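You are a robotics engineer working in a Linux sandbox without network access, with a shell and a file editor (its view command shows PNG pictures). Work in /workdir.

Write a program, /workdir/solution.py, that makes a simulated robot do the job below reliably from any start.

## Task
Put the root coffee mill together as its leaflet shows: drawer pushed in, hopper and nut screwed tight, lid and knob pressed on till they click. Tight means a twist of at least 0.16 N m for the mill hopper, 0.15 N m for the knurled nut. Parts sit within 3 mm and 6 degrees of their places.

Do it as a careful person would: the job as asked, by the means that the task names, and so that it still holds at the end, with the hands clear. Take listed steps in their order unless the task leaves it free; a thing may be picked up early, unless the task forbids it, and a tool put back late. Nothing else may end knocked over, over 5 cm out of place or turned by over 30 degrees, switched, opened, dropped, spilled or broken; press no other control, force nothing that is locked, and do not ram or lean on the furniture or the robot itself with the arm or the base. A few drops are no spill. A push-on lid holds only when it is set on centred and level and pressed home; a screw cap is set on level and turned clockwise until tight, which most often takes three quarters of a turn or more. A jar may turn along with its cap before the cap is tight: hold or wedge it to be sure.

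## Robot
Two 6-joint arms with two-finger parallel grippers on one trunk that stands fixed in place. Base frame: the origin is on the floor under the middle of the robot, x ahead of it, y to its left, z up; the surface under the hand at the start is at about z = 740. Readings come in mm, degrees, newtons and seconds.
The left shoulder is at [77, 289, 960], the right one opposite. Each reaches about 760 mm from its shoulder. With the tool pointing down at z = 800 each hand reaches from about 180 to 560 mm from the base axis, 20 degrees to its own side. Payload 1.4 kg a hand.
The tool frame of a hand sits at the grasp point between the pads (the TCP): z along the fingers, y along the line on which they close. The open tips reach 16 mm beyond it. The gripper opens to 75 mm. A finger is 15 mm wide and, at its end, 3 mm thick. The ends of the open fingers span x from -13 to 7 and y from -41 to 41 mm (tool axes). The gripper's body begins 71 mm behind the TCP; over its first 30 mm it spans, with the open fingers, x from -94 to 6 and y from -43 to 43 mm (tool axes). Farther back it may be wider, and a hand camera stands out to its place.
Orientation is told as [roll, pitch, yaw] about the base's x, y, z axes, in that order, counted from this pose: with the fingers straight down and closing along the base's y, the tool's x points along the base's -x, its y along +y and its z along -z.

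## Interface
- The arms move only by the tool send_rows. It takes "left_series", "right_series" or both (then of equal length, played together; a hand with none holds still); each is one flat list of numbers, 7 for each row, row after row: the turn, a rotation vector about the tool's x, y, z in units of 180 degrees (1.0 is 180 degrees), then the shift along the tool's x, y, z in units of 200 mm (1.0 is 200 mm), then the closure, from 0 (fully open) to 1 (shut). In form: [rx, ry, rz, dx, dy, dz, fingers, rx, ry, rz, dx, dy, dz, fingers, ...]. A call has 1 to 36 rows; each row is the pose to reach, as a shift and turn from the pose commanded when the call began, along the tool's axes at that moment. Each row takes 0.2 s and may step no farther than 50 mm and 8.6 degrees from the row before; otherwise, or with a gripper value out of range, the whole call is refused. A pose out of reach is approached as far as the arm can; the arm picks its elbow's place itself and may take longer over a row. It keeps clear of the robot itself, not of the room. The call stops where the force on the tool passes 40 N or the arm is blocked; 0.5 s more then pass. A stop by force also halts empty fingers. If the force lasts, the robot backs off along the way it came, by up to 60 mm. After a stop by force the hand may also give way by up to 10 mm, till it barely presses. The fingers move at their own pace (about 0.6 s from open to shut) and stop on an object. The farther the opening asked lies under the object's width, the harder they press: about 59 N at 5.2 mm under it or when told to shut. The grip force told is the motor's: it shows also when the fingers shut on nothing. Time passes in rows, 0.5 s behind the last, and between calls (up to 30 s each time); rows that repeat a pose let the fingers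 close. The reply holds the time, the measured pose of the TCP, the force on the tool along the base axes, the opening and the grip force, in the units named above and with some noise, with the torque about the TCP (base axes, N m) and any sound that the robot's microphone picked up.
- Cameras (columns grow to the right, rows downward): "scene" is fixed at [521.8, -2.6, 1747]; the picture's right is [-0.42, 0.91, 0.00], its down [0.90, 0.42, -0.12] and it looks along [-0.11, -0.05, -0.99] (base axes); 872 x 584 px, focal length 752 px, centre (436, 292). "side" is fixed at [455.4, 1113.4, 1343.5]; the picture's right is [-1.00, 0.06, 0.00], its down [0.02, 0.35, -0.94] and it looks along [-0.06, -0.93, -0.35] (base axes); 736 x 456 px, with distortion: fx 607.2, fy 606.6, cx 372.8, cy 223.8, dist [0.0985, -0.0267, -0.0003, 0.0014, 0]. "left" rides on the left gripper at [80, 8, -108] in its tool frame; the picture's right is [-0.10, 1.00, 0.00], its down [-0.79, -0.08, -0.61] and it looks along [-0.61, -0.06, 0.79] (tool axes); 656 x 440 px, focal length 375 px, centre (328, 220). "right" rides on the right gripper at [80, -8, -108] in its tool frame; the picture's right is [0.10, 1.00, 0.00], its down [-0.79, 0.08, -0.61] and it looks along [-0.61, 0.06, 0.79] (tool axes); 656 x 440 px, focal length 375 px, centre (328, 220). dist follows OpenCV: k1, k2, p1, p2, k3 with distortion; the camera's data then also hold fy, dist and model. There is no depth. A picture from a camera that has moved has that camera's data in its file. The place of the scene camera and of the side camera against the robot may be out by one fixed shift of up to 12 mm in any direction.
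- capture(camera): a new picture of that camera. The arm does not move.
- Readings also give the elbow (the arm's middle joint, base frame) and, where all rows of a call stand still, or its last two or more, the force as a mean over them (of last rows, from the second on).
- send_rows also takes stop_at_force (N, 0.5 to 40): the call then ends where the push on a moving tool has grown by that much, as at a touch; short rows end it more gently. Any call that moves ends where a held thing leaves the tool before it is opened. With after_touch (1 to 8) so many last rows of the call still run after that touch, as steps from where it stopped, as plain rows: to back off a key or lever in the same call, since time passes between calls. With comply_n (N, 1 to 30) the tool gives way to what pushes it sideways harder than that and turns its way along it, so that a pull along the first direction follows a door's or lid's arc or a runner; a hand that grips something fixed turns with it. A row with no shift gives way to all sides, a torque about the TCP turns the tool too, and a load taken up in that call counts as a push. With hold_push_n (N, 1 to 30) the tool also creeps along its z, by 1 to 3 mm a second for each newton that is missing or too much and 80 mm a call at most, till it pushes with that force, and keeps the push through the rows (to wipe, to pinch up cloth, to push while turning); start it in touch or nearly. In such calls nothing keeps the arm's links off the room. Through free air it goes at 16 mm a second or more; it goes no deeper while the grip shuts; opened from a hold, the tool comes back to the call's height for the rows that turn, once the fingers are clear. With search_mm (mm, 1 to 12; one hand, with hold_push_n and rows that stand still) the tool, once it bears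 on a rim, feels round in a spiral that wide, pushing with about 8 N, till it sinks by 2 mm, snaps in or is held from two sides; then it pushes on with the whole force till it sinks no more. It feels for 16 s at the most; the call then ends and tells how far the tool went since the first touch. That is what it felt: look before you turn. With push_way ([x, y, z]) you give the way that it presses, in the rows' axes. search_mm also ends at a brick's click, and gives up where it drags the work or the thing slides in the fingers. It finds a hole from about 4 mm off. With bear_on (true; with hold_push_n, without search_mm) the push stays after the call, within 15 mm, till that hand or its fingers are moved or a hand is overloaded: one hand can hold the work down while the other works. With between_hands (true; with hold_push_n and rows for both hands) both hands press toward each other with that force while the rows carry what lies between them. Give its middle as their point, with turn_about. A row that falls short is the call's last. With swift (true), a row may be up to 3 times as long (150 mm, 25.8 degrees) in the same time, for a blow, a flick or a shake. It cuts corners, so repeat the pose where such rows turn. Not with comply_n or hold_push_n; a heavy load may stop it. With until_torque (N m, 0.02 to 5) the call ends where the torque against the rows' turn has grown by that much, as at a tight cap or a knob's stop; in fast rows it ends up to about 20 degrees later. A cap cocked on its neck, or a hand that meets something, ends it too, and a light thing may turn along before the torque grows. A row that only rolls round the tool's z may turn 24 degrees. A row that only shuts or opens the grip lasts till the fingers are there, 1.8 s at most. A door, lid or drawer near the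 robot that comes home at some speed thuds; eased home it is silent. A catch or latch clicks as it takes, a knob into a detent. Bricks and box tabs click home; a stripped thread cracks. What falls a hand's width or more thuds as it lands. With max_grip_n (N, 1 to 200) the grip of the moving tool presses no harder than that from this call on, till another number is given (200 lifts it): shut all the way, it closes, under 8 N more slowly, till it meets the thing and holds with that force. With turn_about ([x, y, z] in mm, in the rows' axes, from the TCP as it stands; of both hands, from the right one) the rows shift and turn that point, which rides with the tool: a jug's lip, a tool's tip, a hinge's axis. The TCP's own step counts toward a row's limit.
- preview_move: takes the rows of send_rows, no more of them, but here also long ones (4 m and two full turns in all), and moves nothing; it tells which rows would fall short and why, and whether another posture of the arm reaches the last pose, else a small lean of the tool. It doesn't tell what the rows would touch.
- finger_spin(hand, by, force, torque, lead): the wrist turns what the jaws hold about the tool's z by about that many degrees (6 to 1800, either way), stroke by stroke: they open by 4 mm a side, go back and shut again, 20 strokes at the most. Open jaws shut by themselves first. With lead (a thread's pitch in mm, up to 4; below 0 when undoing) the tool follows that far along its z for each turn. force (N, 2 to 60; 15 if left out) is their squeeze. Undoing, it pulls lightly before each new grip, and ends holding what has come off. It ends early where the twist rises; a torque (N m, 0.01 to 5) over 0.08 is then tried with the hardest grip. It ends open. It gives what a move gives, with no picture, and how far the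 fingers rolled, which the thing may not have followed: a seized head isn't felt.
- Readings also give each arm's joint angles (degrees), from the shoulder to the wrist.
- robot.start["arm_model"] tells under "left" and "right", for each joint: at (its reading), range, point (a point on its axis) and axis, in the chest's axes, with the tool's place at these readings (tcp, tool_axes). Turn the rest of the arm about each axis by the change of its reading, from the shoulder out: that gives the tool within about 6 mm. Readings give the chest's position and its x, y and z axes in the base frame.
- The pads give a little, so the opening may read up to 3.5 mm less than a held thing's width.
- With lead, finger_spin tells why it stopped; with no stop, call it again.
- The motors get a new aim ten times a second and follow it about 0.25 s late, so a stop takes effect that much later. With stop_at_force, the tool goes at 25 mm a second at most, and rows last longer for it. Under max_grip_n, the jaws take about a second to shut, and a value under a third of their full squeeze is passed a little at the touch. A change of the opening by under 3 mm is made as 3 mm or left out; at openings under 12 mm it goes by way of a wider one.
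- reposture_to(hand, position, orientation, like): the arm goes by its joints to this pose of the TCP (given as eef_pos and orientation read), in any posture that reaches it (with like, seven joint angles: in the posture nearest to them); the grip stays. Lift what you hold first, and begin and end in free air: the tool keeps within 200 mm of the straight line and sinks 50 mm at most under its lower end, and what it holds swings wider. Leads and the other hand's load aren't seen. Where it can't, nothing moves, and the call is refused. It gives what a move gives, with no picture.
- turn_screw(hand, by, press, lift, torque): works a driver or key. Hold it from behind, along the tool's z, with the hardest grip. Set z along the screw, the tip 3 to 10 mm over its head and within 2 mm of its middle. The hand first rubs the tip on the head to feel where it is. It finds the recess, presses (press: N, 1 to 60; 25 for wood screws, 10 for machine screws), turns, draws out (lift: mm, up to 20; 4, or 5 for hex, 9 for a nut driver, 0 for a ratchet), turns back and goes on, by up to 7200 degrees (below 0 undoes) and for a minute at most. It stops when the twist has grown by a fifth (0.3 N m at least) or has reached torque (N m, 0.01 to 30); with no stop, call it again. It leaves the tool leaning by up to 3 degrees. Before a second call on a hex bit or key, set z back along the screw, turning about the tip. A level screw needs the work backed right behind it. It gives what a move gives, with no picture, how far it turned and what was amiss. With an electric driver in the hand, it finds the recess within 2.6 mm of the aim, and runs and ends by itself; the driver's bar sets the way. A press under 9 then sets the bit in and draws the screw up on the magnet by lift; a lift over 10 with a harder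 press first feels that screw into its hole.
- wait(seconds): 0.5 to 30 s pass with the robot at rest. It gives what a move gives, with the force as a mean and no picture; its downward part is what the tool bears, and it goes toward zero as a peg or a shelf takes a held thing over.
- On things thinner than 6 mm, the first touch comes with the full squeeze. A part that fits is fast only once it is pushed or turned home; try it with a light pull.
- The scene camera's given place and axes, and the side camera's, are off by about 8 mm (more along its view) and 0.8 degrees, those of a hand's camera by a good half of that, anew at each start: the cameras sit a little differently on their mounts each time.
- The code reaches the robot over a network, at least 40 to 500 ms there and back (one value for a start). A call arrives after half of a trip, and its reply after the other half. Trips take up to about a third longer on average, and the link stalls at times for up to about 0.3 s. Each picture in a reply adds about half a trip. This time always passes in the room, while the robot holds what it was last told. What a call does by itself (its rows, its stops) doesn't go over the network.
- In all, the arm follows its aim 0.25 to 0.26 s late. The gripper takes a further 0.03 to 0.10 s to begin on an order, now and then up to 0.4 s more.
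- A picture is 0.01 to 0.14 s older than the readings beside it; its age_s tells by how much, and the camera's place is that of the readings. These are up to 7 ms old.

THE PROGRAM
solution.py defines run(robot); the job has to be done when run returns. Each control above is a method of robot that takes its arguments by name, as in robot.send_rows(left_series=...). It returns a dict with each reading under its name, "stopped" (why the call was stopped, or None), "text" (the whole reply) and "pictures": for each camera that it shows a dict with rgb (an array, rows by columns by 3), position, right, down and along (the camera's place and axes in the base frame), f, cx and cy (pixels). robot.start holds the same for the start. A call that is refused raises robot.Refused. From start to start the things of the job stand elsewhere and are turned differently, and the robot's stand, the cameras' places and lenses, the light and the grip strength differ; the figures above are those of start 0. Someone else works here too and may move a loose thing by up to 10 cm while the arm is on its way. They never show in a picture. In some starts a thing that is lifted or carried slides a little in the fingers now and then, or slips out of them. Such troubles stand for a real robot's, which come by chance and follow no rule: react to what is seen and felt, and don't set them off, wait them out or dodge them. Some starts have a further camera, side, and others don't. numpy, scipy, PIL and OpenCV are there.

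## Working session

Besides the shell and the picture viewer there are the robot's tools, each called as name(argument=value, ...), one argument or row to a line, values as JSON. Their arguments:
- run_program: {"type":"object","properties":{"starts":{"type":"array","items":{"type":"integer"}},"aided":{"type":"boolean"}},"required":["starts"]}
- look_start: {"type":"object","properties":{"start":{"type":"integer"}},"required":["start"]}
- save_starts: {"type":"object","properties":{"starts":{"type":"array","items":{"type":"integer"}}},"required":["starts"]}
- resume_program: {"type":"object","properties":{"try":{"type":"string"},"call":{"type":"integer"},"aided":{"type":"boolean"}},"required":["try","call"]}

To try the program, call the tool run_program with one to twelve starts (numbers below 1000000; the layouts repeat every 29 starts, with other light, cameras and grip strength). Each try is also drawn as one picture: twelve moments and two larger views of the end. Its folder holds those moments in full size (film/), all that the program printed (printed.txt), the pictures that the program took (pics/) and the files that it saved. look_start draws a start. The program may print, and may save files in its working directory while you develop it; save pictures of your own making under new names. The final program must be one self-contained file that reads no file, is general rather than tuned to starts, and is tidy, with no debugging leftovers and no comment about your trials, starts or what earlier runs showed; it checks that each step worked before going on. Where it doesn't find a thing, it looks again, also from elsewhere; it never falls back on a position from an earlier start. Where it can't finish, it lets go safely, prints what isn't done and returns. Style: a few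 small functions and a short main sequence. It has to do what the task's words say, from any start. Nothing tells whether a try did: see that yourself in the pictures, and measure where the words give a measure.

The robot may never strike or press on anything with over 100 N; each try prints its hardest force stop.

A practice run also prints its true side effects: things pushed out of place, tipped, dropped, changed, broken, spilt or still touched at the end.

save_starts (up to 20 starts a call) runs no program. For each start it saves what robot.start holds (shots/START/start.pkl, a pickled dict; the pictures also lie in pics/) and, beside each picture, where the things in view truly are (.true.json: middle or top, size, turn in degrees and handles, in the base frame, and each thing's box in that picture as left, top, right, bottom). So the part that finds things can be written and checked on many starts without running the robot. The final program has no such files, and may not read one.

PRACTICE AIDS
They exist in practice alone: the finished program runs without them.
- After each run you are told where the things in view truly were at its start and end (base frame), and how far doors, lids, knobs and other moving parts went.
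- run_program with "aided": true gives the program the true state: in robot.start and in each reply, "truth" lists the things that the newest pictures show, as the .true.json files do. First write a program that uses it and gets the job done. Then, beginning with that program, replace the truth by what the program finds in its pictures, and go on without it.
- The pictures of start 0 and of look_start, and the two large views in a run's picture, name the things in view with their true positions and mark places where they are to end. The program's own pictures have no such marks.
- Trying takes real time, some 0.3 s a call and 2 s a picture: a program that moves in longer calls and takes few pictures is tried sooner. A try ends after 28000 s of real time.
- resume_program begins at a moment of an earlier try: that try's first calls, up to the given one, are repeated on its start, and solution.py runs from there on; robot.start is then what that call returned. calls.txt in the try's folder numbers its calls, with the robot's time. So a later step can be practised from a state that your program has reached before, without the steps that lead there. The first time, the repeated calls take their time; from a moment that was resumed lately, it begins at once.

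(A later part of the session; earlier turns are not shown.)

```bash
cd /workdir; cat src/5_bench.py
```

```text
# ---------------------------------------------------------------- what is where

KEYED = ('drawer', 'crank')    # the other parts are round
PERIOD = {'drawer': 360, 'crank': 360, 'spindle': 90}    # the spindle stands in a square block
MILL_FROM_ABOVE = BODY[:1] + LUGS + BODY[1:]
SPINDLE_IN_BLOCK = BLOCK + [Round('steel', (30, 105), (5, 4))]
# How parts can come to lie, as (roll, dip).
STANCES = {'drawer': [(0, 0), (90, 0), (180, 0), (-90, 0), (0, -90)], 'crank': [(0, 0), (90, 0), (180, 13), (-90, 0)],
           'spindle': [(0, 0), (0, 95), (0, 78)], 'spacer': [(0, 0), (0, 45), (0, 90)]}
# Where the parts belong, in the mill's frame.
HOMES = {'drawer': shift(19, 0, 11.2), 'spindle': shift(z=64.2), 'burr': shift(z=80), 'hopper': shift(z=80),
         'lid': shift(z=125), 'spacer': shift(z=142.7), 'crank': upright(0, 0, 152.8, 90), 'nut': shift(z=161),
         'knob': shift(0, PIN, 160.5)}


def yaws(period=360, step=15):
    return spin('z', np.arange(0, period or 1, step))


def stances(name):
    """All ways in which a part can lie on the table."""
    turns = []
    for roll, dip in STANCES.get(name, [(0, dip) for dip in range(0, 181, 30)]):
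        count = 18 if name in KEYED or name == 'spindle' and dip else max(1, round(14 * np.sin(np.radians(dip))))
        turns.append(yaws(360, 360 / count) @ spin('x', roll) @ spin('y', dip))
    return np.concatenate(turns)


def tumbling(name, pose, place, turn):
    """Freedom of a part that may tip over on the table, in its own axes."""
    follow = np.eye(6)
    follow[:3] = np.c_[pose[:3, :3].T, -np.radians(np.cross(np.eye(3), middle_of(SHAPES[name]))).T]
    return follow @ spread(place, place, place / 3, turn, turn, turn if name in KEYED else 0.01) @ follow.T


def on_table(name, pose, place, turn):
    """Freedom of a part on the table."""
    if stands(pose):
        return spread(place, place, 0.2, 0.1, 0.1, turn if name in PERIOD else 0.01)
    return tumbling(name, pose, place, turn)


def find_mill(views):
    """Its drawer side is the one toward the robot."""
    for view in views:
        for score, mill in search(view, MILL_FROM_ABOVE, (480, 0), 560, yaws(180))[:1]:
            if score > 0.3:
                return mill if mill[:2, 0] @ mill[:2, 3] < 0 else mill @ spin('z', 180)
    raise Trouble('the mill was not found')


def find_leaflet(view, mill):
    """The big bright sheet that leans back behind the mill."""
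    light = cv2.GaussianBlur(np.log(view.rgb.mean(2) + 6), (0, 0), 1)
    bright = (light > np.median(light[view.colours()['table'] > 0.8]) + 0.35).astype(np.float32)
    bright = cv2.GaussianBlur(bright, (0, 0), 3) - 0.4
    sheet = np.array([(0, y, z) for y in range(-200, 201, 25) for z in range(10, 320, 30)])
    border = np.array([(0, y, -14) for y in range(-200, 201, 10)]
                      + [(0, y, z) for y in (-224, 224) for z in range(10, 320, 15)])
    best = mill @ shift(-200)
    for step, count in ((20, 12), (5, 3)):
        offsets = step * np.arange(-count, count + 1)
        x, y, yaw = (grid.ravel() for grid in np.meshgrid(offsets, offsets, step * np.arange(-4, 5) / 4))
        poses = best @ shift(x, y) @ spin('z', yaw)
        inside, outside = (view.sample(bright, view.pixels(apply(poses @ LEAFLET_LEAN, points))).mean(1)
                           for points in (sheet, border))
        best = poses[np.argmax(inside - 0.5 * outside)]
    return best @ LEAFLET_LEAN


class Bench:
    """Poses of the mill, of its parts and of what stands around them. Doubtful parts have to be sought."""

    def __init__(self, overview, mill):
        self.overview, self.mill, self.leaflet = overview, mill, find_leaflet(overview, mill)
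        self.loose, self.fitted, self.doubtful, self.block, self.guard = {}, {}, set(), None, None

    def put(self, name, pose):
        """Notes a part on the table; a standing spindle is in its block."""
        self.loose[name] = upright(*pose[:2, 3], yaw=yaw_of(pose)) if stands(pose) else pose
        if name == 'spindle' and stands(pose):
            self.block, self.loose[name] = self.loose[name], self.loose[name] @ shift(z=2)
        self.doubtful.discard(name)

    def home(self, name):
        """Where a part belongs now: the crank follows the spindle's square, and the knob the crank's pin."""
        home = self.mill @ HOMES[name]
        if name == 'crank' and 'spindle' in self.fitted:
            return upright(*home[:3, 3], yaw_of(self.fitted['spindle']))
        if name == 'knob' and 'crank' in self.fitted:
            return upright(*apply(self.fitted['crank'], [(PIN, 0, 22)])[0, :2], home[2, 3])
        return home

    def things(self, without=()):
        """(shape, pose) of everything that is known, by name."""
        things = {name: (SHAPES[name], pose) for name, pose in {**self.loose, **self.fitted}.items()}
        things.update(mill=(BODY + LUGS, self.mill), leaflet=(LEAFLET, self.leaflet), shelf=(SHELF, np.eye(4)))
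        if self.block is not None:
            things['block'] = BLOCK, self.block
        if self.guard is not None:
            things['guard'] = SHUT_HAND, self.guard.pose
        return {name: thing for name, thing in things.items() if name not in without}

    def assembly(self, names):
        """The mill with these fitted parts as one shape."""
        return BODY + [Placed(SHAPES[name], inv(self.mill) @ self.fitted[name]) for name in names]

    def about_axis(self, angle):
        """A turn about the spindle."""
        return self.mill @ spin('z', angle) @ inv(self.mill)

    def distances(self, points, without=()):
        """Each thing's name with how far the points are from it, up to 30 mm."""
        flat = points.reshape(-1, 3)
        for name, (shape, pose) in self.things(without).items():
            corners = apply(pose, corners_of(shape))
            near = np.flatnonzero(flat[:, 2] < corners[:, 2].max() + 30)
            near = near[((flat[near] > corners.min(0) - 30) & (flat[near] < corners.max(0) + 30)).all(1)]
            local, distance = apply(inv(pose), flat[near]), np.full(len(flat), 30.0)
            distance[near] = np.min([distance[near]] + [solid.distance(local) for solid in shape], 0)
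            yield name, distance.reshape(points.shape[:-1])

    def room(self, poses, hand, without=()):
        """Spare room between the hand at these TCP poses and each thing; the fingertips may touch the table."""
        (local, needed), points = hand, apply(poses, hand[0])
        room = {name: (distance - needed).min(-1) for name, distance in self.distances(points, without)}
        return {**room, 'table': (points[..., 2] - TABLE - needed)[..., local[:, 2] < 0].min(-1)}

    def bare_spots(self):
        """Places on the table around the mill, each with the radius that is bare there."""
        steps = np.arange(-400, 401, 4.0)
        grid = np.dstack([*np.meshgrid(self.mill[0, 3] + steps, self.mill[1, 3] + steps), np.full((201, 201), TABLE)])
        table = self.overview.sample(self.overview.colours()['table'], self.overview.pixels(grid))
        bare = cv2.morphologyEx((table > 0.4).astype(np.uint8), cv2.MORPH_CLOSE, np.ones((3, 3)))
        radius = 4 * cv2.distanceTransform(np.pad(bare, 1), cv2.DIST_L2, 3)[1:-1, 1:-1]
        return grid[::6, ::6].reshape(-1, 3), radius[::6, ::6].ravel()

    def claimed(self, view, without=()):
        """The pixels of the things whose place is sure."""
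        image = np.zeros_like(view.blind)
        for shape, pose in self.things([*without, *self.doubtful, 'shelf', 'leaflet']).values():
            paint(view, shape, pose, image)
        return image

    def survey(self, view, names):
        """Looks for these parts standing on the table; the likeliest finds claim their pixels first."""
        self.doubtful.update(names)
        claimed = self.claimed(view, ['block'] * ('spindle' in names))
        shapes = {name: SPINDLE_IN_BLOCK if name == 'spindle' else SHAPES[name] for name in names}
        finds = [(score, name, pose) for name, shape in shapes.items()
                 for score, pose in search(view, shape, self.mill[:2, 3], 440, yaws(PERIOD.get(name)), claimed)]
        for score, name, pose in sorted(finds, key=first, reverse=True):
            drawn = np.zeros_like(claimed)
            paint(view, shapes[name], pose, drawn)
            if score > 0.45 and name in self.doubtful and (claimed[drawn > 0] > 0).mean() < 0.4:
                claimed |= drawn
                self.put(name, pose)

    def sightings(self, view, name, near, radius):
        """Poses in which a view may show a doubtful part, however it lies."""
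        found = search(view, SHAPES[name], near, radius, stances(name), self.claimed(view))
        return [pose for score, pose in found[:2] if score > 0.3]
```

```bash
cd /workdir; cat src/6_plan.py
```

```text
# ---------------------------------------------------------------- choosing grips and ways

# Leans of the hand as (pitch about its closing line, tilt of that line).
LEANS = np.array([(pitch, 0) for pitch in np.arange(-30, 61, 7.5)])
FINE_LEANS = np.array([(pitch, tilt) for pitch in np.arange(-35, 63, 2.5) for tilt in (-12, 0, 12)])
TIPPINGS = np.array([spin('x', roll) @ spin('y', dip) for roll in range(-45, 46, 15) for dip in range(-95, 96, 5)])
CAPS, FIRST_STROKE = ('hopper', 'nut'), 45
DRAWER_GRIP_STOP = shift(29, 0, 1.8)    # this far from its home the fingers have to let the drawer go
ARRIVAL = {'spindle': 100, 'knob': 194}    # heights at which parts arrive over their homes, if not over the spindle
OVER_SPINDLE = 184
FINGERTIP = shift(-8, 0, 13)
IN_THE_WAY, DETOUR = 8.0, 2.5


@dataclass(frozen=True)
class Hold:
    """Where the fingertips take a part: height over its base, width there, place along its x, and headings."""
    tip: float
    width: float
    x: float = 0.0
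    headings: tuple = (0,)
    fits: bool = True    # whether the part can be fitted with this hold, or only moved

    @property
    def opening(self):
        return min(self.width + 14, 75)

    def tools(self, leans):
        """TCP poses in the part's frame, for each lean toward each heading."""
        pitch, tilt = np.repeat(leans, len(self.headings), 0).T
        tip = self.tip + self.width / 2 * abs(np.sin(np.radians(tilt)))
        corner = np.where(pitch < -10, -8.5, 6), 0, np.where(pitch < -10, 13.5, 16)
        ahead = np.where(pitch < -10, -3, 5 - pitch / 9)
        return (shift(self.x, 0, tip) @ spin('z', np.tile(self.headings, len(leans))) @ spin('x', tilt) @ shift(-ahead)
                @ spin('y', -pitch) @ DOWN @ inv(shift(*corner)))


HOLDS = {'drawer': [Hold(10, 58, 28.7, (0, 180)), Hold(25.5, 6, 28.7, (90, 270)), Hold(18, 4, -47, (90, 270), False),
                    Hold(16, 50, -33, (0, 180), False)],
         'spindle': [Hold(55, 12)], 'burr': [Hold(7, 38)], 'hopper': [Hold(22, 58), Hold(35, 58, fits=False)],
         'lid': [Hold(10.5, 26)], 'spacer': [Hold(1.5, 22)], 'nut': [Hold(3.5, 25)], 'knob': [Hold(11, 24)],
         'crank': [Hold(1, 20, 0, (0, 180)), Hold(9.5, 6, 65.5, (90, 270), False)]}
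WAISTS = {'drawer': slice(4), 'spindle': slice(2, 3), 'crank': slice(4, 5)}    # solids to take when they lie


def grips(name, pose, leans):
    """Holds with their TCP poses in the part's frame. A part that lies is taken across its level axes."""
    if stands(pose):
        return [(hold, hold.tools(leans)) for hold in HOLDS[name]]
    found, waist = [], SHAPES[name][WAISTS.get(name, slice(None))]
    for axis in (1, 2):
        frame = inv(pose) @ upright(*apply(pose, [middle_of(waist)])[0, :2], yaw=bearing(pose[:3, axis]) - 90)
        _, across, up = apply(inv(frame), corners_of(waist)).T
        if abs(pose[2, axis]) < 0.35 and np.ptp(corners_of(SHAPES[name])[:, axis]) < 62:
            headings = range(0, 360, 15 if name not in KEYED and tilt_of(pose) > 165 else 180)
            hold = Hold(max(up.mean() - 6, up.max() - 25, 1.5), np.ptp(across), 0, tuple(headings), name == 'spindle')
            found.append((hold, frame @ hold.tools(leans[leans[:, 1] == 0])))
    return found


def twins(name, step=15):
    """The turns that leave a standing part as it was."""
    return yaws(None if name in KEYED else 360, step)


@dataclass
class Carry:
    """A way to take a part and put it down: the TCP pose in the part's frame, and the part's goal."""
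    cost: float = np.inf
    name: str = ''
    arm: Arm = None
    hold: Hold = None
    tool: np.ndarray = None
    goal: np.ndarray = None
    fits: bool = False    # whether the goal is on the mill


@dataclass
class Stroke:
    """A way to turn a cap: the TCP pose in the frame of its home where a stroke begins, and the angle."""
    cost: float
    arm: Arm
    tool: np.ndarray
    angle: float


def cheapest(options):
    return min(options, key=lambda option: option.cost, default=Carry())


class Planner:
    """Rates grips and ways by the arms' reach and the room around the hand."""

    def __init__(self, bench, arms):
        self.bench, self.arms = bench, arms

    def nearest_arm(self, place):
        return min(self.arms, key=lambda arm: norm(place[:2] - SHOULDER[arm.side][:2]))

    def rate(self, arm, poses, gap, way, without):
        """Cost of TCP poses and of a straight way from them."""
        poses = np.array([shift(*share * np.array(way)) @ poses for share in np.linspace(0, 1, int(norm(way) / 45) + 2)])
        q = arm.joints_for(poses)
        reach, q = room_to_limits(q).min(0), q[0]
        cost = ((q[..., 4] / 70) ** 2 + (q[..., 5] / 110) ** 2 + 4 * np.maximum(1 - reach / 24, 0) ** 2
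                + np.maximum(80 - q[..., 2], 0) / 40 + np.where(reach < 3, np.inf, 0))
        for thing, room in self.bench.room(poses[:, reach >= 3], hand_points(gap, arm.mount), without).items():
            room = room.min(0)
            cramped = 2 * np.maximum(1 - room / 8, 0) ** 2
            if thing in self.bench.loose and thing != 'spindle':
                cost[reach >= 3] += np.where(room < 0, IN_THE_WAY, cramped)
            else:
                cramped *= (room < 0) | (thing not in self.bench.fitted)
                cost[reach >= 3] += np.where(room < -6, np.inf, cramped + 3 * np.maximum(-2 - room, 0))
        return cost

    def rate_held(self, name, arm, hold, poses, way=(0, 0, 3)):
        """Cost of holding a part with the TCP at these poses; a steep hand sees and works best."""
        pitch, tilt = np.degrees(np.arcsin(np.clip([-poses[..., 2, 0], poses[..., 2, 1]], -1, 1)))
        return self.rate(arm, poses, hold.opening, way, [name]) + (pitch / 35) ** 2 + (pitch < -1) + (tilt / 24) ** 2

    def seats(self, name):
        """Poses in which a part can be fitted, and the way to where it arrives."""
        home = self.bench.home(name)
        if name == 'drawer':
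            return (home @ DRAWER_GRIP_STOP)[None], 60 * home[:3, 0]
        way = (ARRIVAL.get(name, OVER_SPINDLE) + TABLE - home[2, 3]) * UP
        return home @ (yaws(360, 90) if name == 'crank' else twins(name)), way

    def rate_seating(self, name, arm, hold, tools):
        """For each grip, the cost of its best seat and that seat. A cap is turned at once."""
        seats, way = self.seats(name)
        cost = self.rate_held(name, arm, hold, seats @ tools[:, None], way)
        cost = np.mean([np.roll(cost, turn, 1) for turn in range(FIRST_STROKE // 15 + 1 if name in CAPS else 1)], 0)
        return cost.min(1), seats[cost.argmin(1)]

    def seatings(self, name):
        """For each arm and hold that can fit a standing part: the TCP poses in its frame, and their costs."""
        options = [(arm, hold, hold.tools(LEANS)) for arm in self.arms for hold in HOLDS[name] if hold.fits]
        return [(*option, self.rate_seating(name, *option)[0]) for option in options]

    def after_detour(self, name):
        """About what fitting a part costs if it is first set down at a handy place."""
        return min(cost.min() for *_, cost in self.seatings(name)) + 2 * DETOUR

    def takings(self, name, leans, step=15):
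        """For each arm and hold, the TCP poses in the part's frame that can take it, and their costs."""
        pose = self.bench.loose[name]
        turns = twins(name, step) if stands(pose) else np.eye(4)[None]
        way = (22 if name == 'spindle' and stands(pose) else 3) * UP
        for hold, tools in grips(name, pose, leans):
            for arm in self.arms:
                cost = self.rate_held(name, arm, hold, pose @ turns @ tools[:, None], way)
                cost += 15 * abs((pose @ tools)[:, 2, 1:2])
                order = np.argsort(cost.min(1))[:np.isfinite(cost.min(1)).sum()]
                if len(order):
                    yield arm, hold, (turns[cost.argmin(1)] @ tools)[order], cost.min(1)[order]

    def direct(self, name):
        """The best carry from the table to the seat."""
        best = Carry()
        for arm, hold, tools, taking in self.takings(name, LEANS):
            if hold.fits:
                seating, seats = self.rate_seating(name, arm, hold, tools)
                k = np.argmin(taking + seating)
                best = cheapest([best, Carry(taking[k] + seating[k], name, arm, hold, tools[k], seats[k], True)])
        return best

    def free_spots(self, name, keep_free):
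        """Bare places on the table for a part, the handiest first."""
        bench, shape = self.bench, SHAPES[name]
        size = norm(corners_of(shape) - middle_of(shape), axis=1).max()
        spots, bare = bench.bare_spots()
        around = spots[:, None] + circle(size, 5, count=8)[:, :3]
        room = np.min([distance.min(1) for _, distance in bench.distances(around, [name])], 0)
        free = norm(spots[:, None, :2] - keep_free[:, :2], axis=2).min(1, initial=1e3)
        spots = spots[(bare > size + 8) & (room > 16) & (free > size + 15)]
        reach = np.min([norm(spots[:, :2] - SHOULDER[arm.side][:2], axis=1) for arm in self.arms], 0)
        order = np.argsort(abs(reach - 380) + 0.5 * norm(spots - bench.loose[name][:3, 3], axis=1))
        return spots[order[::len(order) // 50 + 1]]

    def rate_later(self, name, poses, seatings):
        """Cost of the way to the seat from where a part would stand, turned in each of the yaws."""
        costs = [self.rate_held(name, arm, hold, poses @ tools[cost < 30, None], 3 * UP) + cost[cost < 30, None]
                 for arm, hold, tools, cost in seatings]
        return np.vstack(costs).min(0 if name in KEYED else None, initial=30)

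    def rate_lying(self, poses):
        """A guess of the work that is left with a part put down like this: it is best taken leaning toward its foot."""
        hands = shift_by(poses[..., :3, 3]) @ spin('z', bearing(poses[..., :2, 2])) @ spin('y', 30) @ DOWN
        reach = np.max([room_to_limits(arm.joints_for(hands)) for arm in self.arms], 0)
        return np.where(stands(poses), 0, 8 + np.clip(6 - reach / 5, 0, 10)) + tilt_of(poses) / 5

    def tipped(self, name, tools):
        """For each grip, the turns in which the hand can put a part down: as it lies, and most nearly upright."""
        pose = self.bench.loose[name]
        if stands(pose):
            return np.tile(np.eye(4), (len(tools), 1, 1, 1))
        level = spin('z', 90 - bearing((pose @ tools)[:, :2, 1])) @ pose
        turns = TIPPINGS @ level[:, None]
        pitch = np.degrees(np.arctan2(-(turns @ tools[:, None])[..., 2, 0], -(turns @ tools[:, None])[..., 2, 2]))
        roll = np.degrees(np.arcsin(abs(TIPPINGS[:, 2, 1])))
        best = [(tilt_of(turns) + roll / 2 + 999 * ((pitch < low) | (pitch > high))).argmin(1)
                for low, high in ((-36, 60), (-26, 46), (-16, 36))] * (name != 'spindle')
        return np.stack([level] + [turns[np.arange(len(tools)), k] for k in best], 1)

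    def aside(self, name, keep_free):
        """The best carry to a bare spot, counting the later way from there to the seat."""
        shape, lies, best = SHAPES[name], not stands(self.bench.loose[name]), Carry()
        takings = [(arm, hold, tools[keep], cost[keep], self.tipped(name, tools[keep]))
                   for arm, hold, tools, cost in self.takings(name, FINE_LEANS, 4)
                   for keep in [slice(None, None, len(tools) // 16 + 1) if lies else slice(12)]]
        seatings = [] if lies else self.seatings(name)
        for count, spot in enumerate(self.free_spots(name, keep_free) if takings else ()):
            later = 0 if lies else self.rate_later(name, resting(shape, spot, yaws()), seatings)
            for arm, hold, tools, taking, turns in takings:
                goals = resting(shape, spot, yaws() @ turns[:, :, None])
                cost = (taking[:, None, None] + self.rate_held(name, arm, hold, goals @ tools[:, None, None])
                        + DETOUR + later + lies * self.rate_lying(goals))
                k = np.unravel_index(cost.argmin(), cost.shape)
                best = cheapest([best, Carry(cost[k], name, arm, hold, tools[k[0]], goals[k])])
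            if count > 10 and best.cost < count:
                break
        return best

    def blockers(self, carry):
        """The loose parts in the way of a carry, and the points near the table that it needs free."""
        bench, hand = self.bench, hand_points(carry.hold.opening, carry.arm.mount)
        way = self.seats(carry.name)[1] if carry.fits else 3 * UP
        poses = np.array([bench.loose[carry.name], carry.goal, shift(*way / 2) @ carry.goal, shift(*way) @ carry.goal])
        room, points = bench.room(poses @ carry.tool, hand), np.vstack(apply(poses @ carry.tool, hand[0]))
        return {thing for thing in bench.loose if room[thing].min() < 0}, points[points[:, 2] < TABLE + 60]

    def next_carry(self, name):
        """What to move next so that a part gets to its seat: the part itself, or what is in its way."""
        bench, carry, waiting = self.bench, self.direct(name), [name]
        keep_free = apply(bench.mill, [(x, y, 12) for x in range(55, 170, 10) for y in range(-30, 31, 10)])
        keep_free = keep_free if name == 'drawer' else keep_free[:0]
        in_front = {thing for thing, room in bench.distances(keep_free) if thing in bench.loose and (room < 8).any()}
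        if carry.cost > self.after_detour(name) and not (name == 'spindle' and stands(bench.loose[name])):
            carry = cheapest([carry, self.aside(name, keep_free)])
        while carry.cost < np.inf:
            blockers, points = self.blockers(carry)
            blockers = (blockers | (in_front if carry.fits else set())) - {'spindle', *waiting}
            if not blockers:
                return carry
            waiting.append(min(blockers))
            keep_free = np.vstack([keep_free, points])
            carry = self.aside(waiting[-1], keep_free)
        raise Trouble(f'there is no way to take the {waiting[-1]}')

    def regrip(self, name):
        """The best way to take hold of a part again that sits on the mill."""
        pose = self.bench.fitted[name]
        goals, hold = upright(*pose[:3, 3], yaw_of(pose)) @ twins(name), HOLDS[name][0]
        tools, options = hold.tools(LEANS), []
        for arm in self.arms:
            cost = self.rate_held(name, arm, hold, goals @ tools[:, None], 25 * UP)
            tool, goal = np.unravel_index(cost.argmin(), cost.shape)
            options.append(Carry(cost.min(), name, arm, hold, tools[tool], goals[goal], True))
        if cheapest(options).cost == np.inf:
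            raise Trouble(f'there is no way to take the {name} again')
        return cheapest(options)

    def drawer_push(self):
        """The arm and the TCP pose with which open fingertips touch the shut drawer beside its knob."""
        mill = self.bench.mill
        pitch, turn = (grid.ravel() for grid in np.meshgrid(range(30, 61, 5), (0, -15, 15)))
        tools = mill @ upright(50.5, 0, 30, 180 + turn) @ spin('y', -pitch) @ DOWN @ inv(FINGERTIP)
        cost = np.array([self.rate(arm, tools, 30, 32 * mill[:3, 0], ['drawer']) + abs(turn) / 5 for arm in self.arms])
        if cost.min() == np.inf:
            raise Trouble('there is no way to push the drawer')
        arm, tool = np.unravel_index(cost.argmin(), cost.shape)
        return self.arms[arm], tools[tool]

    def rate_turning(self, name):
        """TCP poses in the frame of a cap's home by lean and heading, and their cost for each arm."""
        hold = HOLDS[name][0]
        tools = yaws() @ hold.tools(LEANS[LEANS[:, 0] >= 0])[:, None]
        poses = self.bench.home(name) @ tools
        return tools, np.array([self.rate_held(name, arm, hold, poses, 20 * UP) for arm in self.arms])

    def widest_stroke(self, tools, cost):
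        steps = np.arange(2, 9)
        along = np.array([np.roll(cost, step, -1) for step in range(steps[-1] + 1)])
        total = np.array([(along[:step + 1].mean(0) + along[:step + 1].max(0)) / 2 + 30 / step for step in steps])
        step, arm, lean, heading = np.unravel_index(total.argmin(), total.shape)
        return Stroke(total.min(), self.arms[arm], tools[lean, heading], 15 * steps[step])

    def stroke(self, name):
        stroke = self.widest_stroke(*self.rate_turning(name))
        if stroke.cost == np.inf:
            raise Trouble(f'there is no way to turn the {name}')
        return stroke

    def crank_stop(self):
        """A stroke for the nut, and a pose in which the other hand's shut fingers stand in the crank's way."""
        bench, (tools, turning) = self.bench, self.rate_turning('nut')
        place, turn, pitch = (grid.ravel() for grid in np.meshgrid(range(0, 360, 12), (-25, 0, 25), (60, 72, 84)))
        places = upright(*bench.fitted['crank'][:3, 3], yaw_of(bench.fitted['crank']) + place)
        stops = [places @ upright(60, aside, 13, 180 + turn) @ spin('y', -pitch) @ DOWN for aside in (10, -20)]
        costs = np.array([self.rate(arm, stops[0], 0, 30 * UP, ['crank']) + abs(turn) / 15 for arm in self.arms])
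        costs[:, abs(wrap(place + 9)) < 30] = np.inf
        points = apply(bench.home('nut') @ tools, hand_points(HOLDS['nut'][0].opening, self.arms[0].mount)[0])
        best = Stroke(np.inf, None, None, 0), None
        for other, stop in np.argwhere(costs < 7):
            local = np.vstack([apply(inv(poses[stop]), points.reshape(-1, 3)) for poses in stops])
            room = np.min([solid.distance(local) for solid in SHUT_HAND], 0).reshape(2, *points.shape[:3]).min((0, 3))
            cost = turning + costs[other, stop] + np.where(room < 12, np.inf, 4 * np.maximum(1 - room / 30, 0))
            cost[other] = np.inf
            best = min(best, (self.widest_stroke(tools, cost), stops[0][stop]), key=lambda option: option[0].cost)
        if best[1] is None:
            raise Trouble('there is no way to hold the crank')
        return best

    def handy_crank_direction(self):
        """The direction of the crank, from the leaflet's, in which the knob is best pressed on."""
        bench, crank, costs = self.bench, self.bench.fitted['crank'], {}
        for angle in range(-180, 180, 15):
            bench.fitted['crank'] = bench.about_axis(angle) @ bench.mill @ HOMES['crank']
            costs[angle] = min(self.direct('knob').cost, self.after_detour('knob')) + abs(angle) / 150
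        bench.fitted['crank'] = crank
        return min(costs, key=costs.get)

    def route(self, arm, goal, load):
        """Joint path up, across and down to a pose, as low as leaves room; load are the held part's points."""
        points, needed = hand_points(arm.gap, arm.mount)
        hand = np.vstack([points, load]), np.r_[needed, np.ones(len(load))]
        ends, best = (arm.pose, goal), (-np.inf, None)
        for level in max(end[2, 3] for end in ends) + np.arange(0, 281, 20):
            up, down = (arm.raised(end, np.linspace(0, level - end[2, 3], 6)) for end in ends)
            path = np.vstack([up[1:-1], np.linspace(up[-1], down[-1], 30), down[-2::-1]])
            poses = arm.pose_at(np.vstack([arm.q, path]))
            room = np.min([*self.bench.room(poses, hand).values(), apply(poses, hand[0])[..., 2].min(1) - TABLE - 30], 0)
            gone = np.r_[0, np.cumsum(step_sizes(poses) @ (1, 2))]
            wanted = np.minimum(np.minimum(room[0] + 0.12 * gone, room[-1] + 0.12 * (gone[-1] - gone)), 18)
            best = max(best, ((room - wanted).min(), path), key=first)
            if best[0] > -2:
                break
        return best[1]

    def viewpoint(self, arm, target, distance, without=(), side=0):
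        """The steepest pose from which the hand camera has a free view of a point, turned by about side."""
        heading = bearing(target - SHOULDER[arm.side])
        turn, pitch, far = (grid.ravel() for grid in np.meshgrid(range(-60, 61, 15), range(-20, 60, 5), (1, 1.3, 1.6)))
        poses = spin('z', heading + turn) @ spin('y', -pitch) @ DOWN
        aimed = apply(poses @ arm.mount, far[:, None, None] * distance * np.array([0, -0.2, 1]))[:, 0]
        poses = shift_by(target - aimed) @ poses
        room = np.min(list(self.bench.room(poses, hand_points(arm.gap, arm.mount)).values()), 0)
        q = arm.joints_for(poses)
        good = (room > 22) & (room_to_limits(q) > 5) & (poses[:, 2, 3] > TABLE + 70)
        cost = abs(pitch) / 30 + abs(turn - side) / 30 + 2 * far + np.maximum(50 - q[:, 2], 0) / 15
        around = target + circle(15, 0, count=8)[:, :3]
        covered = [hidden(around, eye, self.bench.things(without).values()).mean()
                   for eye in (poses[good] @ arm.mount)[:, :3, 3]]
        if not covered:
            raise Trouble(f'the {arm.side} hand cannot look there')
        return poses[good][np.argmin(cost[good] + 8 * np.array(covered))]
```

```bash
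cd /workdir; cat src/7_hands.py
```

```text
# ---------------------------------------------------------------- looking, taking and carrying

PARK = {'left': np.array([75.0, -10, 95, 80, 0, 0]), 'right': np.array([-75.0, -10, 95, 80, 0, 0])}
FIXED = spread(0.05, 0.05, 0.05, 0.05, 0.05, 0.05)
FIRM_GRIP, SLID_GRIP = spread(1, 0.5, 1, 0.4, 1.3, 0.4), spread(3, 0.7, 3, 1, 5, 1.5)
ON_MILL = {'drawer': spread(4, 0.5, 0.5, 0.1, 0.1, 0.5), 'crank': spread(0.4, 0.4, 2, 1, 3, 3),
           'spindle': spread(0.5, 0.5, 3, 1, 1, 3), 'knob': spread(2, 2, 3, 1, 1, 0.01)}


def merit(found):
    return (found.support - 0.3) * found.count


def centre(name, pose):
    return apply(pose, [middle_of(SHAPES[name])])[0]


class Hands:
    """Both arms at the bench; one works while the other is parked."""

    def __init__(self, robot):
        self.robot, self.arms = robot, [Arm(robot, side) for side in SHOULDER]
        for arm in self.arms:
            arm.calibrate_camera()
            arm.follow([arm.raised(arm.pose, [1070 - arm.pose[2, 3]])[0], PARK[arm.side]], speed=40)
        self.arm, self.clicked = self.arms[0], set()
        self.held = self.carry = self.gripped = self.in_hand = self.origin = None
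        overview = self.overview()
        self.bench = Bench(overview, find_mill([overview] + [View(robot.start['pictures'][side]) for side in SHOULDER]))
        self.planner = Planner(self.bench, self.arms)
        self.bench.survey(overview, list(SHAPES))
        for arm in self.arms:
            self.align(arm)

    def travel(self, goal):
        load = apply(self.in_hand, corners_of(SHAPES[self.held])) if self.held else np.zeros((0, 3))
        self.arm.follow(self.planner.route(self.arm, goal, load))

    def park(self):
        if abs(self.arm.q - PARK[self.arm.side]).max() > 8:
            self.travel(self.arm.pose_at(PARK[self.arm.side]))

    def use(self, arm):
        if arm is not self.arm and self.arm is not self.bench.guard:
            self.park()
        self.arm = arm

    def withdraw(self):
        """Parks the working arm, then the one that stands guard."""
        if self.bench.guard:
            self.use(self.bench.guard)
            self.bench.guard = None
        self.park()
        for arm in self.arms:
            if arm.closure > 0.9:
                arm.set_gap(40)

    def overview(self):
        return View(self.robot.capture(camera='scene')['pictures']['scene'])

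    def survey(self):
        """Finds the standing parts anew with the scene camera."""
        bench = self.bench
        self.withdraw()
        bench.overview = self.overview()
        standing = [name for name, pose in bench.loose.items() if stands(pose) and name not in bench.doubtful]
        bench.doubtful.update(bench.loose)
        bench.survey(bench.overview, standing)

    def look_at(self, target, distance, without=(), side=0):
        """A view of a point with the hand camera; the mill, where it shows, corrects the arm's errors."""
        self.travel(self.planner.viewpoint(self.arm, target, distance, without, side))
        view = self.arm.look()
        self.see_mill(view, unsure=without)
        return view

    def align(self, arm):
        """Lets an arm learn its errors from two views of the mill."""
        bench, seen = self.bench, 0
        self.use(arm)
        for distance, side in ((300, 0), (200, 0), (300, 30), (200, -30), (250, 60)):
            self.travel(self.planner.viewpoint(arm, bench.mill[:3, 3] + 60 * UP, distance, ['mill'], side))
            view = arm.look()
            for _, guess in search(view, MILL_FROM_ABOVE, bench.mill[:2, 3], 90, yaws(180))[:1]:
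                seen += self.see_mill(view, guess @ spin('z', -90 * round(yaw_of(inv(bench.mill) @ guess) / 90)))
            if seen == 2:
                return
        raise Trouble(f'the {arm.side} camera does not see the mill')

    def in_view(self, without):
        """What may hide things from the camera."""
        held = [(SHAPES[self.held], self.arm.pose @ self.in_hand)] if self.held else []
        return held + list(self.bench.things([*without, 'shelf', 'leaflet']).values())

    def see_mill(self, view, guess=None, unsure=()):
        """Corrects the arm's errors by the mill and those of its parts whose place is sure."""
        bench, turning = self.bench, ['knob'] if self.held == 'knob' else ['crank', 'knob']
        sure = [name for name in bench.fitted if name not in (*unsure, *turning)]
        others = self.in_view(['mill', *sure])
        return self.arm.observe(view, bench.assembly(sure), bench.mill, FIXED, others, guess) is not None

    def see_fitted(self, name, view=None, swing=180):
        """Measures a part on the mill; tells whether it is seen there. The crank may have swung round."""
        arm, bench = self.arm, self.bench
        if view is None:
            view = arm.look()
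            self.see_mill(view, unsure=[name])
        shape, pose, others = SHAPES[name], bench.fitted[name], self.in_view([name])
        if name == 'crank':
            level = upright(*pose[:3, 3], yaw_of(pose))
            turned = [level @ spin('z', turn) @ spin('y', dip) for turn in range(-swing, swing, 3) for dip in (-7, 0, 7)]
            pose = max(turned, key=lambda option: confirmed(view, shape, option, others))
        pose = arm.observe(view, shape, pose, ON_MILL.get(name, spread(0.6, 0.6, 3, 1, 1, 0.01)), others)
        if pose is not None:
            bench.fitted[name] = pose
        return pose is not None

    def see_part(self, name, view, radius=0):
        """Measures where a loose part is, seeking it first within the radius; tells whether it is there."""
        bench = self.bench
        shape, pose, colours = SHAPES[name], bench.loose[name], SHAPES[name]
        in_block = name == 'spindle' and stands(pose)
        if in_block:
            shape, pose, colours = BLOCK + [Placed(shape, shift(z=2))], bench.block, SPINDLE_IN_BLOCK
        others = self.in_view([name, 'block'] if in_block else [name])
        if radius:
            turns = yaws(PERIOD.get(name) if stands(pose) else 360) @ pose
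            found = search(view, colours, apply(pose, [middle_of(colours)])[0], radius, turns)
            if not found or found[0][0] < 0.3:
                return False
            more = range(-45, 45, 15) if in_block else (0, 180) if len(turns) > 1 else ()
            guesses = resting(colours, apply(found[0][1], [middle_of(colours)])[0],
                              np.array([pose] + [spin('z', turn) @ found[0][1] for turn in more]))
            pose = max((fit(view, shape, guess, on_table(name, guess, 4, 6), others) for guess in guesses), key=merit).pose
        elif len(edges_in_view(view, shape, pose, others)) < 40:
            return True
        pose = self.arm.observe(view, shape, pose, on_table(name, pose, 3, 3), others)
        if pose is not None:
            bench.put(name, pose)
        return pose is not None

    def inspect(self, name):
        """Looks at a loose part from near; tells whether it is about where it was thought to be."""
        bench, before = self.bench, self.bench.loose[name]
        seen = self.see_part(name, self.look_at(centre(name, before) * (1, 1, 0) + (TABLE + 12) * UP, 190, [name]), 40)
        if not seen:
            self.survey()
        moved = difference(bench.loose[name], before)
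        if not seen and norm(moved[:3]) < 12:
            bench.doubtful.add(name)
        return seen and norm(moved[:3]) < 12 and abs(wrap(moved[5], 90 if name == 'spindle' else 360)) < 15

    def examine(self, name, guess):
        """Tells from two sides how a doubtful part lies near a guess; True if it is there."""
        bench, shape, place = self.bench, SHAPES[name], centre(name, guess)
        bench.loose[name], options = guess, None
        self.use(self.planner.nearest_arm(place))
        for side in (-30, 30):
            view = self.look_at(place, 190, [name], side)
            if options is None:
                found = bench.sightings(view, name, place, 40)
                if not found:
                    return False
                place = centre(name, found[0])
                guesses = [likeness(view, shape, pose, 10) for pose in resting(shape, place, stances(name))]
                options = [(0, pose, 0) for _, pose in sorted(guesses, key=first, reverse=True)[:24]]
            others, tried, options = self.in_view([name]), options, []
            for score, pose, _ in tried:
                found = fit(view, shape, pose, tumbling(name, pose, 3, 9 if side < 0 else 3), others)
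                level = centre(name, resting(shape, place, found.pose))[2]
                pose = resting(shape, view.on_level(view.pixels(centre(name, found.pose)[None]), level)[0], found.pose)
                options.append((score + merit(found) * (1.15 if stands(pose) else 1), pose, found.support))
            options = sorted(options, key=first, reverse=True)[:10]
        _, pose, support = options[0]
        if support > 0.36:
            bench.put(name, upright(*pose[:3, 3], yaw_of(bench.block)) if name == 'spindle' and stands(pose) else pose)
        return support > 0.36

    def sweep(self, name):
        """Where a doubtful part may be: in the scene picture, at its last place, or as the hand cameras see the table."""
        bench, last = self.bench, self.bench.loose.get(name)
        self.withdraw()
        bench.overview = self.overview()
        if last is not None:
            yield from bench.sightings(bench.overview, name, last[:2, 3], 130)
            yield last
        yield from bench.sightings(bench.overview, name, bench.mill[:2, 3], 440)
        for place in apply(bench.mill, circle(170, 0, count=6)[:, :3]):
            self.use(self.planner.nearest_arm(place))
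            yield from bench.sightings(self.look_at(place, 300), name, place, 150)

    def clear_doubts(self, needed):
        """Seeks the parts that have fallen or were moved, and the needed one if it has not been seen."""
        bench = self.bench
        for name in sorted(bench.doubtful & {needed, *bench.loose}):
            if not any(self.examine(name, guess) for guess in self.sweep(name)):
                bench.loose.pop(name, None)
        if needed in bench.doubtful:
            raise Trouble(f'the {needed} was not found')

    def fit_held(self, view, in_hand, slack):
        """Fits the held part; slack is how it may have moved, in tool axes."""
        follow = to_vector(inv(in_hand) @ np.array([from_vector(step) for step in np.eye(6)]) @ in_hand).T
        follow[5] *= self.held in KEYED
        doubt = follow @ slack @ follow.T + FIXED
        return fit(view, SHAPES[self.held], self.arm.pose @ in_hand, doubt, self.in_view([])[1:])

    def see_held(self, view):
        """Measures how the part sits in the fingers, where it may have slid or tipped."""
        found, slid = (self.fit_held(view, self.gripped, slack) for slack in (FIRM_GRIP, SLID_GRIP))
        if max(found.support, slid.support) < 0.45:
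            drops = np.arange(3, min(corners_of(SHAPES[self.held])[:, 2].max() - self.carry.hold.tip, 45), 6)
            guesses = [shift(z=10) @ spin('y', tip) @ shift(z=-10) @ self.gripped @ shift(z=-drop)
                       for drop in drops for tip in (-10, 0, 10)]
            slid = max([slid] + [self.fit_held(view, guess, SLID_GRIP) for guess in guesses], key=lambda f: f.support)
        if slid.support > max(found.support + 0.06, 0.36):
            found, self.gripped = slid, inv(self.arm.pose) @ slid.pose
        if found.support < 0.27:
            raise Trouble(f'the {self.held} has shifted in the fingers')
        self.in_hand = inv(self.arm.pose) @ found.pose

    def grip(self, name, hold, force=200):
        self.arm.set_gap(0, max_grip_n=force)
        if abs(self.arm.gap - hold.width + 1.5) > 4:
            raise Trouble(f'the fingers missed the {name}')

    def hold(self, carry, pose):
        """Shuts the fingers on a part that is at this pose."""
        self.in_hand = self.gripped = inv(self.arm.pose) @ pose
        self.grip(carry.name, carry.hold)
        self.held, self.carry = carry.name, carry

    def take(self, carry):
        """Picks a part up from the table; tells whether it was still there."""
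        arm, bench, name = self.arm, self.bench, carry.name
        arm.set_gap(carry.hold.opening)
        tool = bench.loose[name] @ carry.tool
        above = np.clip(apply(bench.loose[name], corners_of(SHAPES[name]))[:, 2].max() - tool[2, 3] + 23, 20, 30)
        self.travel(shift(z=above) @ tool)
        for approach in (arm.move, lambda goal: arm.settle(goal, (1.5, 1.5, 1.5))):
            view = arm.look()
            self.see_mill(view)
            if not self.see_part(name, view):
                arm.lift(30)
                return False
            approach(bench.loose[name] @ carry.tool)
        bench.doubtful.add(name)
        self.hold(carry, bench.loose[name])
        self.origin = bench.loose.pop(name)
        bench.doubtful.remove(name)
        for _ in range(3):
            missing = self.origin[2, 3] + 25 - (arm.pose @ self.in_hand)[2, 3]
            if missing > 7:
                arm.lift(missing)
                if carry.fits:
                    self.see_held(arm.look())
        return True

    def carry_to(self, goal):
        self.travel(goal @ inv(self.in_hand))

    def locate(self):
        """Measures the held part against the mill and gives its pose in the mill's frame."""
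        view = self.arm.look()
        self.see_mill(view)
        self.see_held(view)
        return inv(self.bench.mill) @ self.arm.pose @ self.in_hand

    def line_up(self, goal, within):
        """Brings the held part to a pose at the mill, by sight."""
        for _ in range(6):
            self.locate()
            if self.arm.is_at(goal, within, self.in_hand):
                break
            self.arm.move(goal, self.in_hand)

    def release(self):
        """Opens the fingers and tells where the part was left."""
        pose = self.arm.pose @ self.in_hand
        self.arm.relax()
        self.arm.set_gap(self.carry.hold.opening)
        self.held = None
        return pose

    def put_down(self, goal):
        """Leaves the held part on the table; if it was not upright, it has to be sought again."""
        name, arm, bench = self.held, self.arm, self.bench
        self.carry_to(shift(z=20) @ goal)
        arm.move(shift(z=-2) @ goal, self.in_hand, free=False)
        bench.put(name, self.release())
        if tilt_of(goal) > 1 or not stands(self.origin):
            bench.doubtful.add(name)
        arm.lift(25)

    def recover(self):
        """Puts back what is still held, withdraws and looks anew."""
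        arm, bench, name = self.arm, self.bench, self.held
        pose = arm.pose @ self.in_hand if name else None
        if name and arm.gap > 2:
            local = inv(bench.mill) @ pose
            if name == 'drawer' and local[0, 3] < 105 and abs(local[1, 3]) < 20 and local[2, 3] < 30:
                arm.move(shift(*(108 - local[0, 3]) * bench.mill[:3, 0]) @ arm.pose)
            arm.lift(max(ARRIVAL.get(name, OVER_SPINDLE) - local[2, 3], 5) if norm(local[:2, 3]) < 80 else 25)
            self.put_down(self.origin)
        else:
            self.held = None
            arm.set_gap(max(min(arm.gap + 14, 75), 75 * (1 - arm.closure)))
            arm.lift(30)
        if name:
            bench.loose.setdefault(name, resting(SHAPES[name], centre(name, pose), pose))
            bench.doubtful.add(name)
        self.survey()
```

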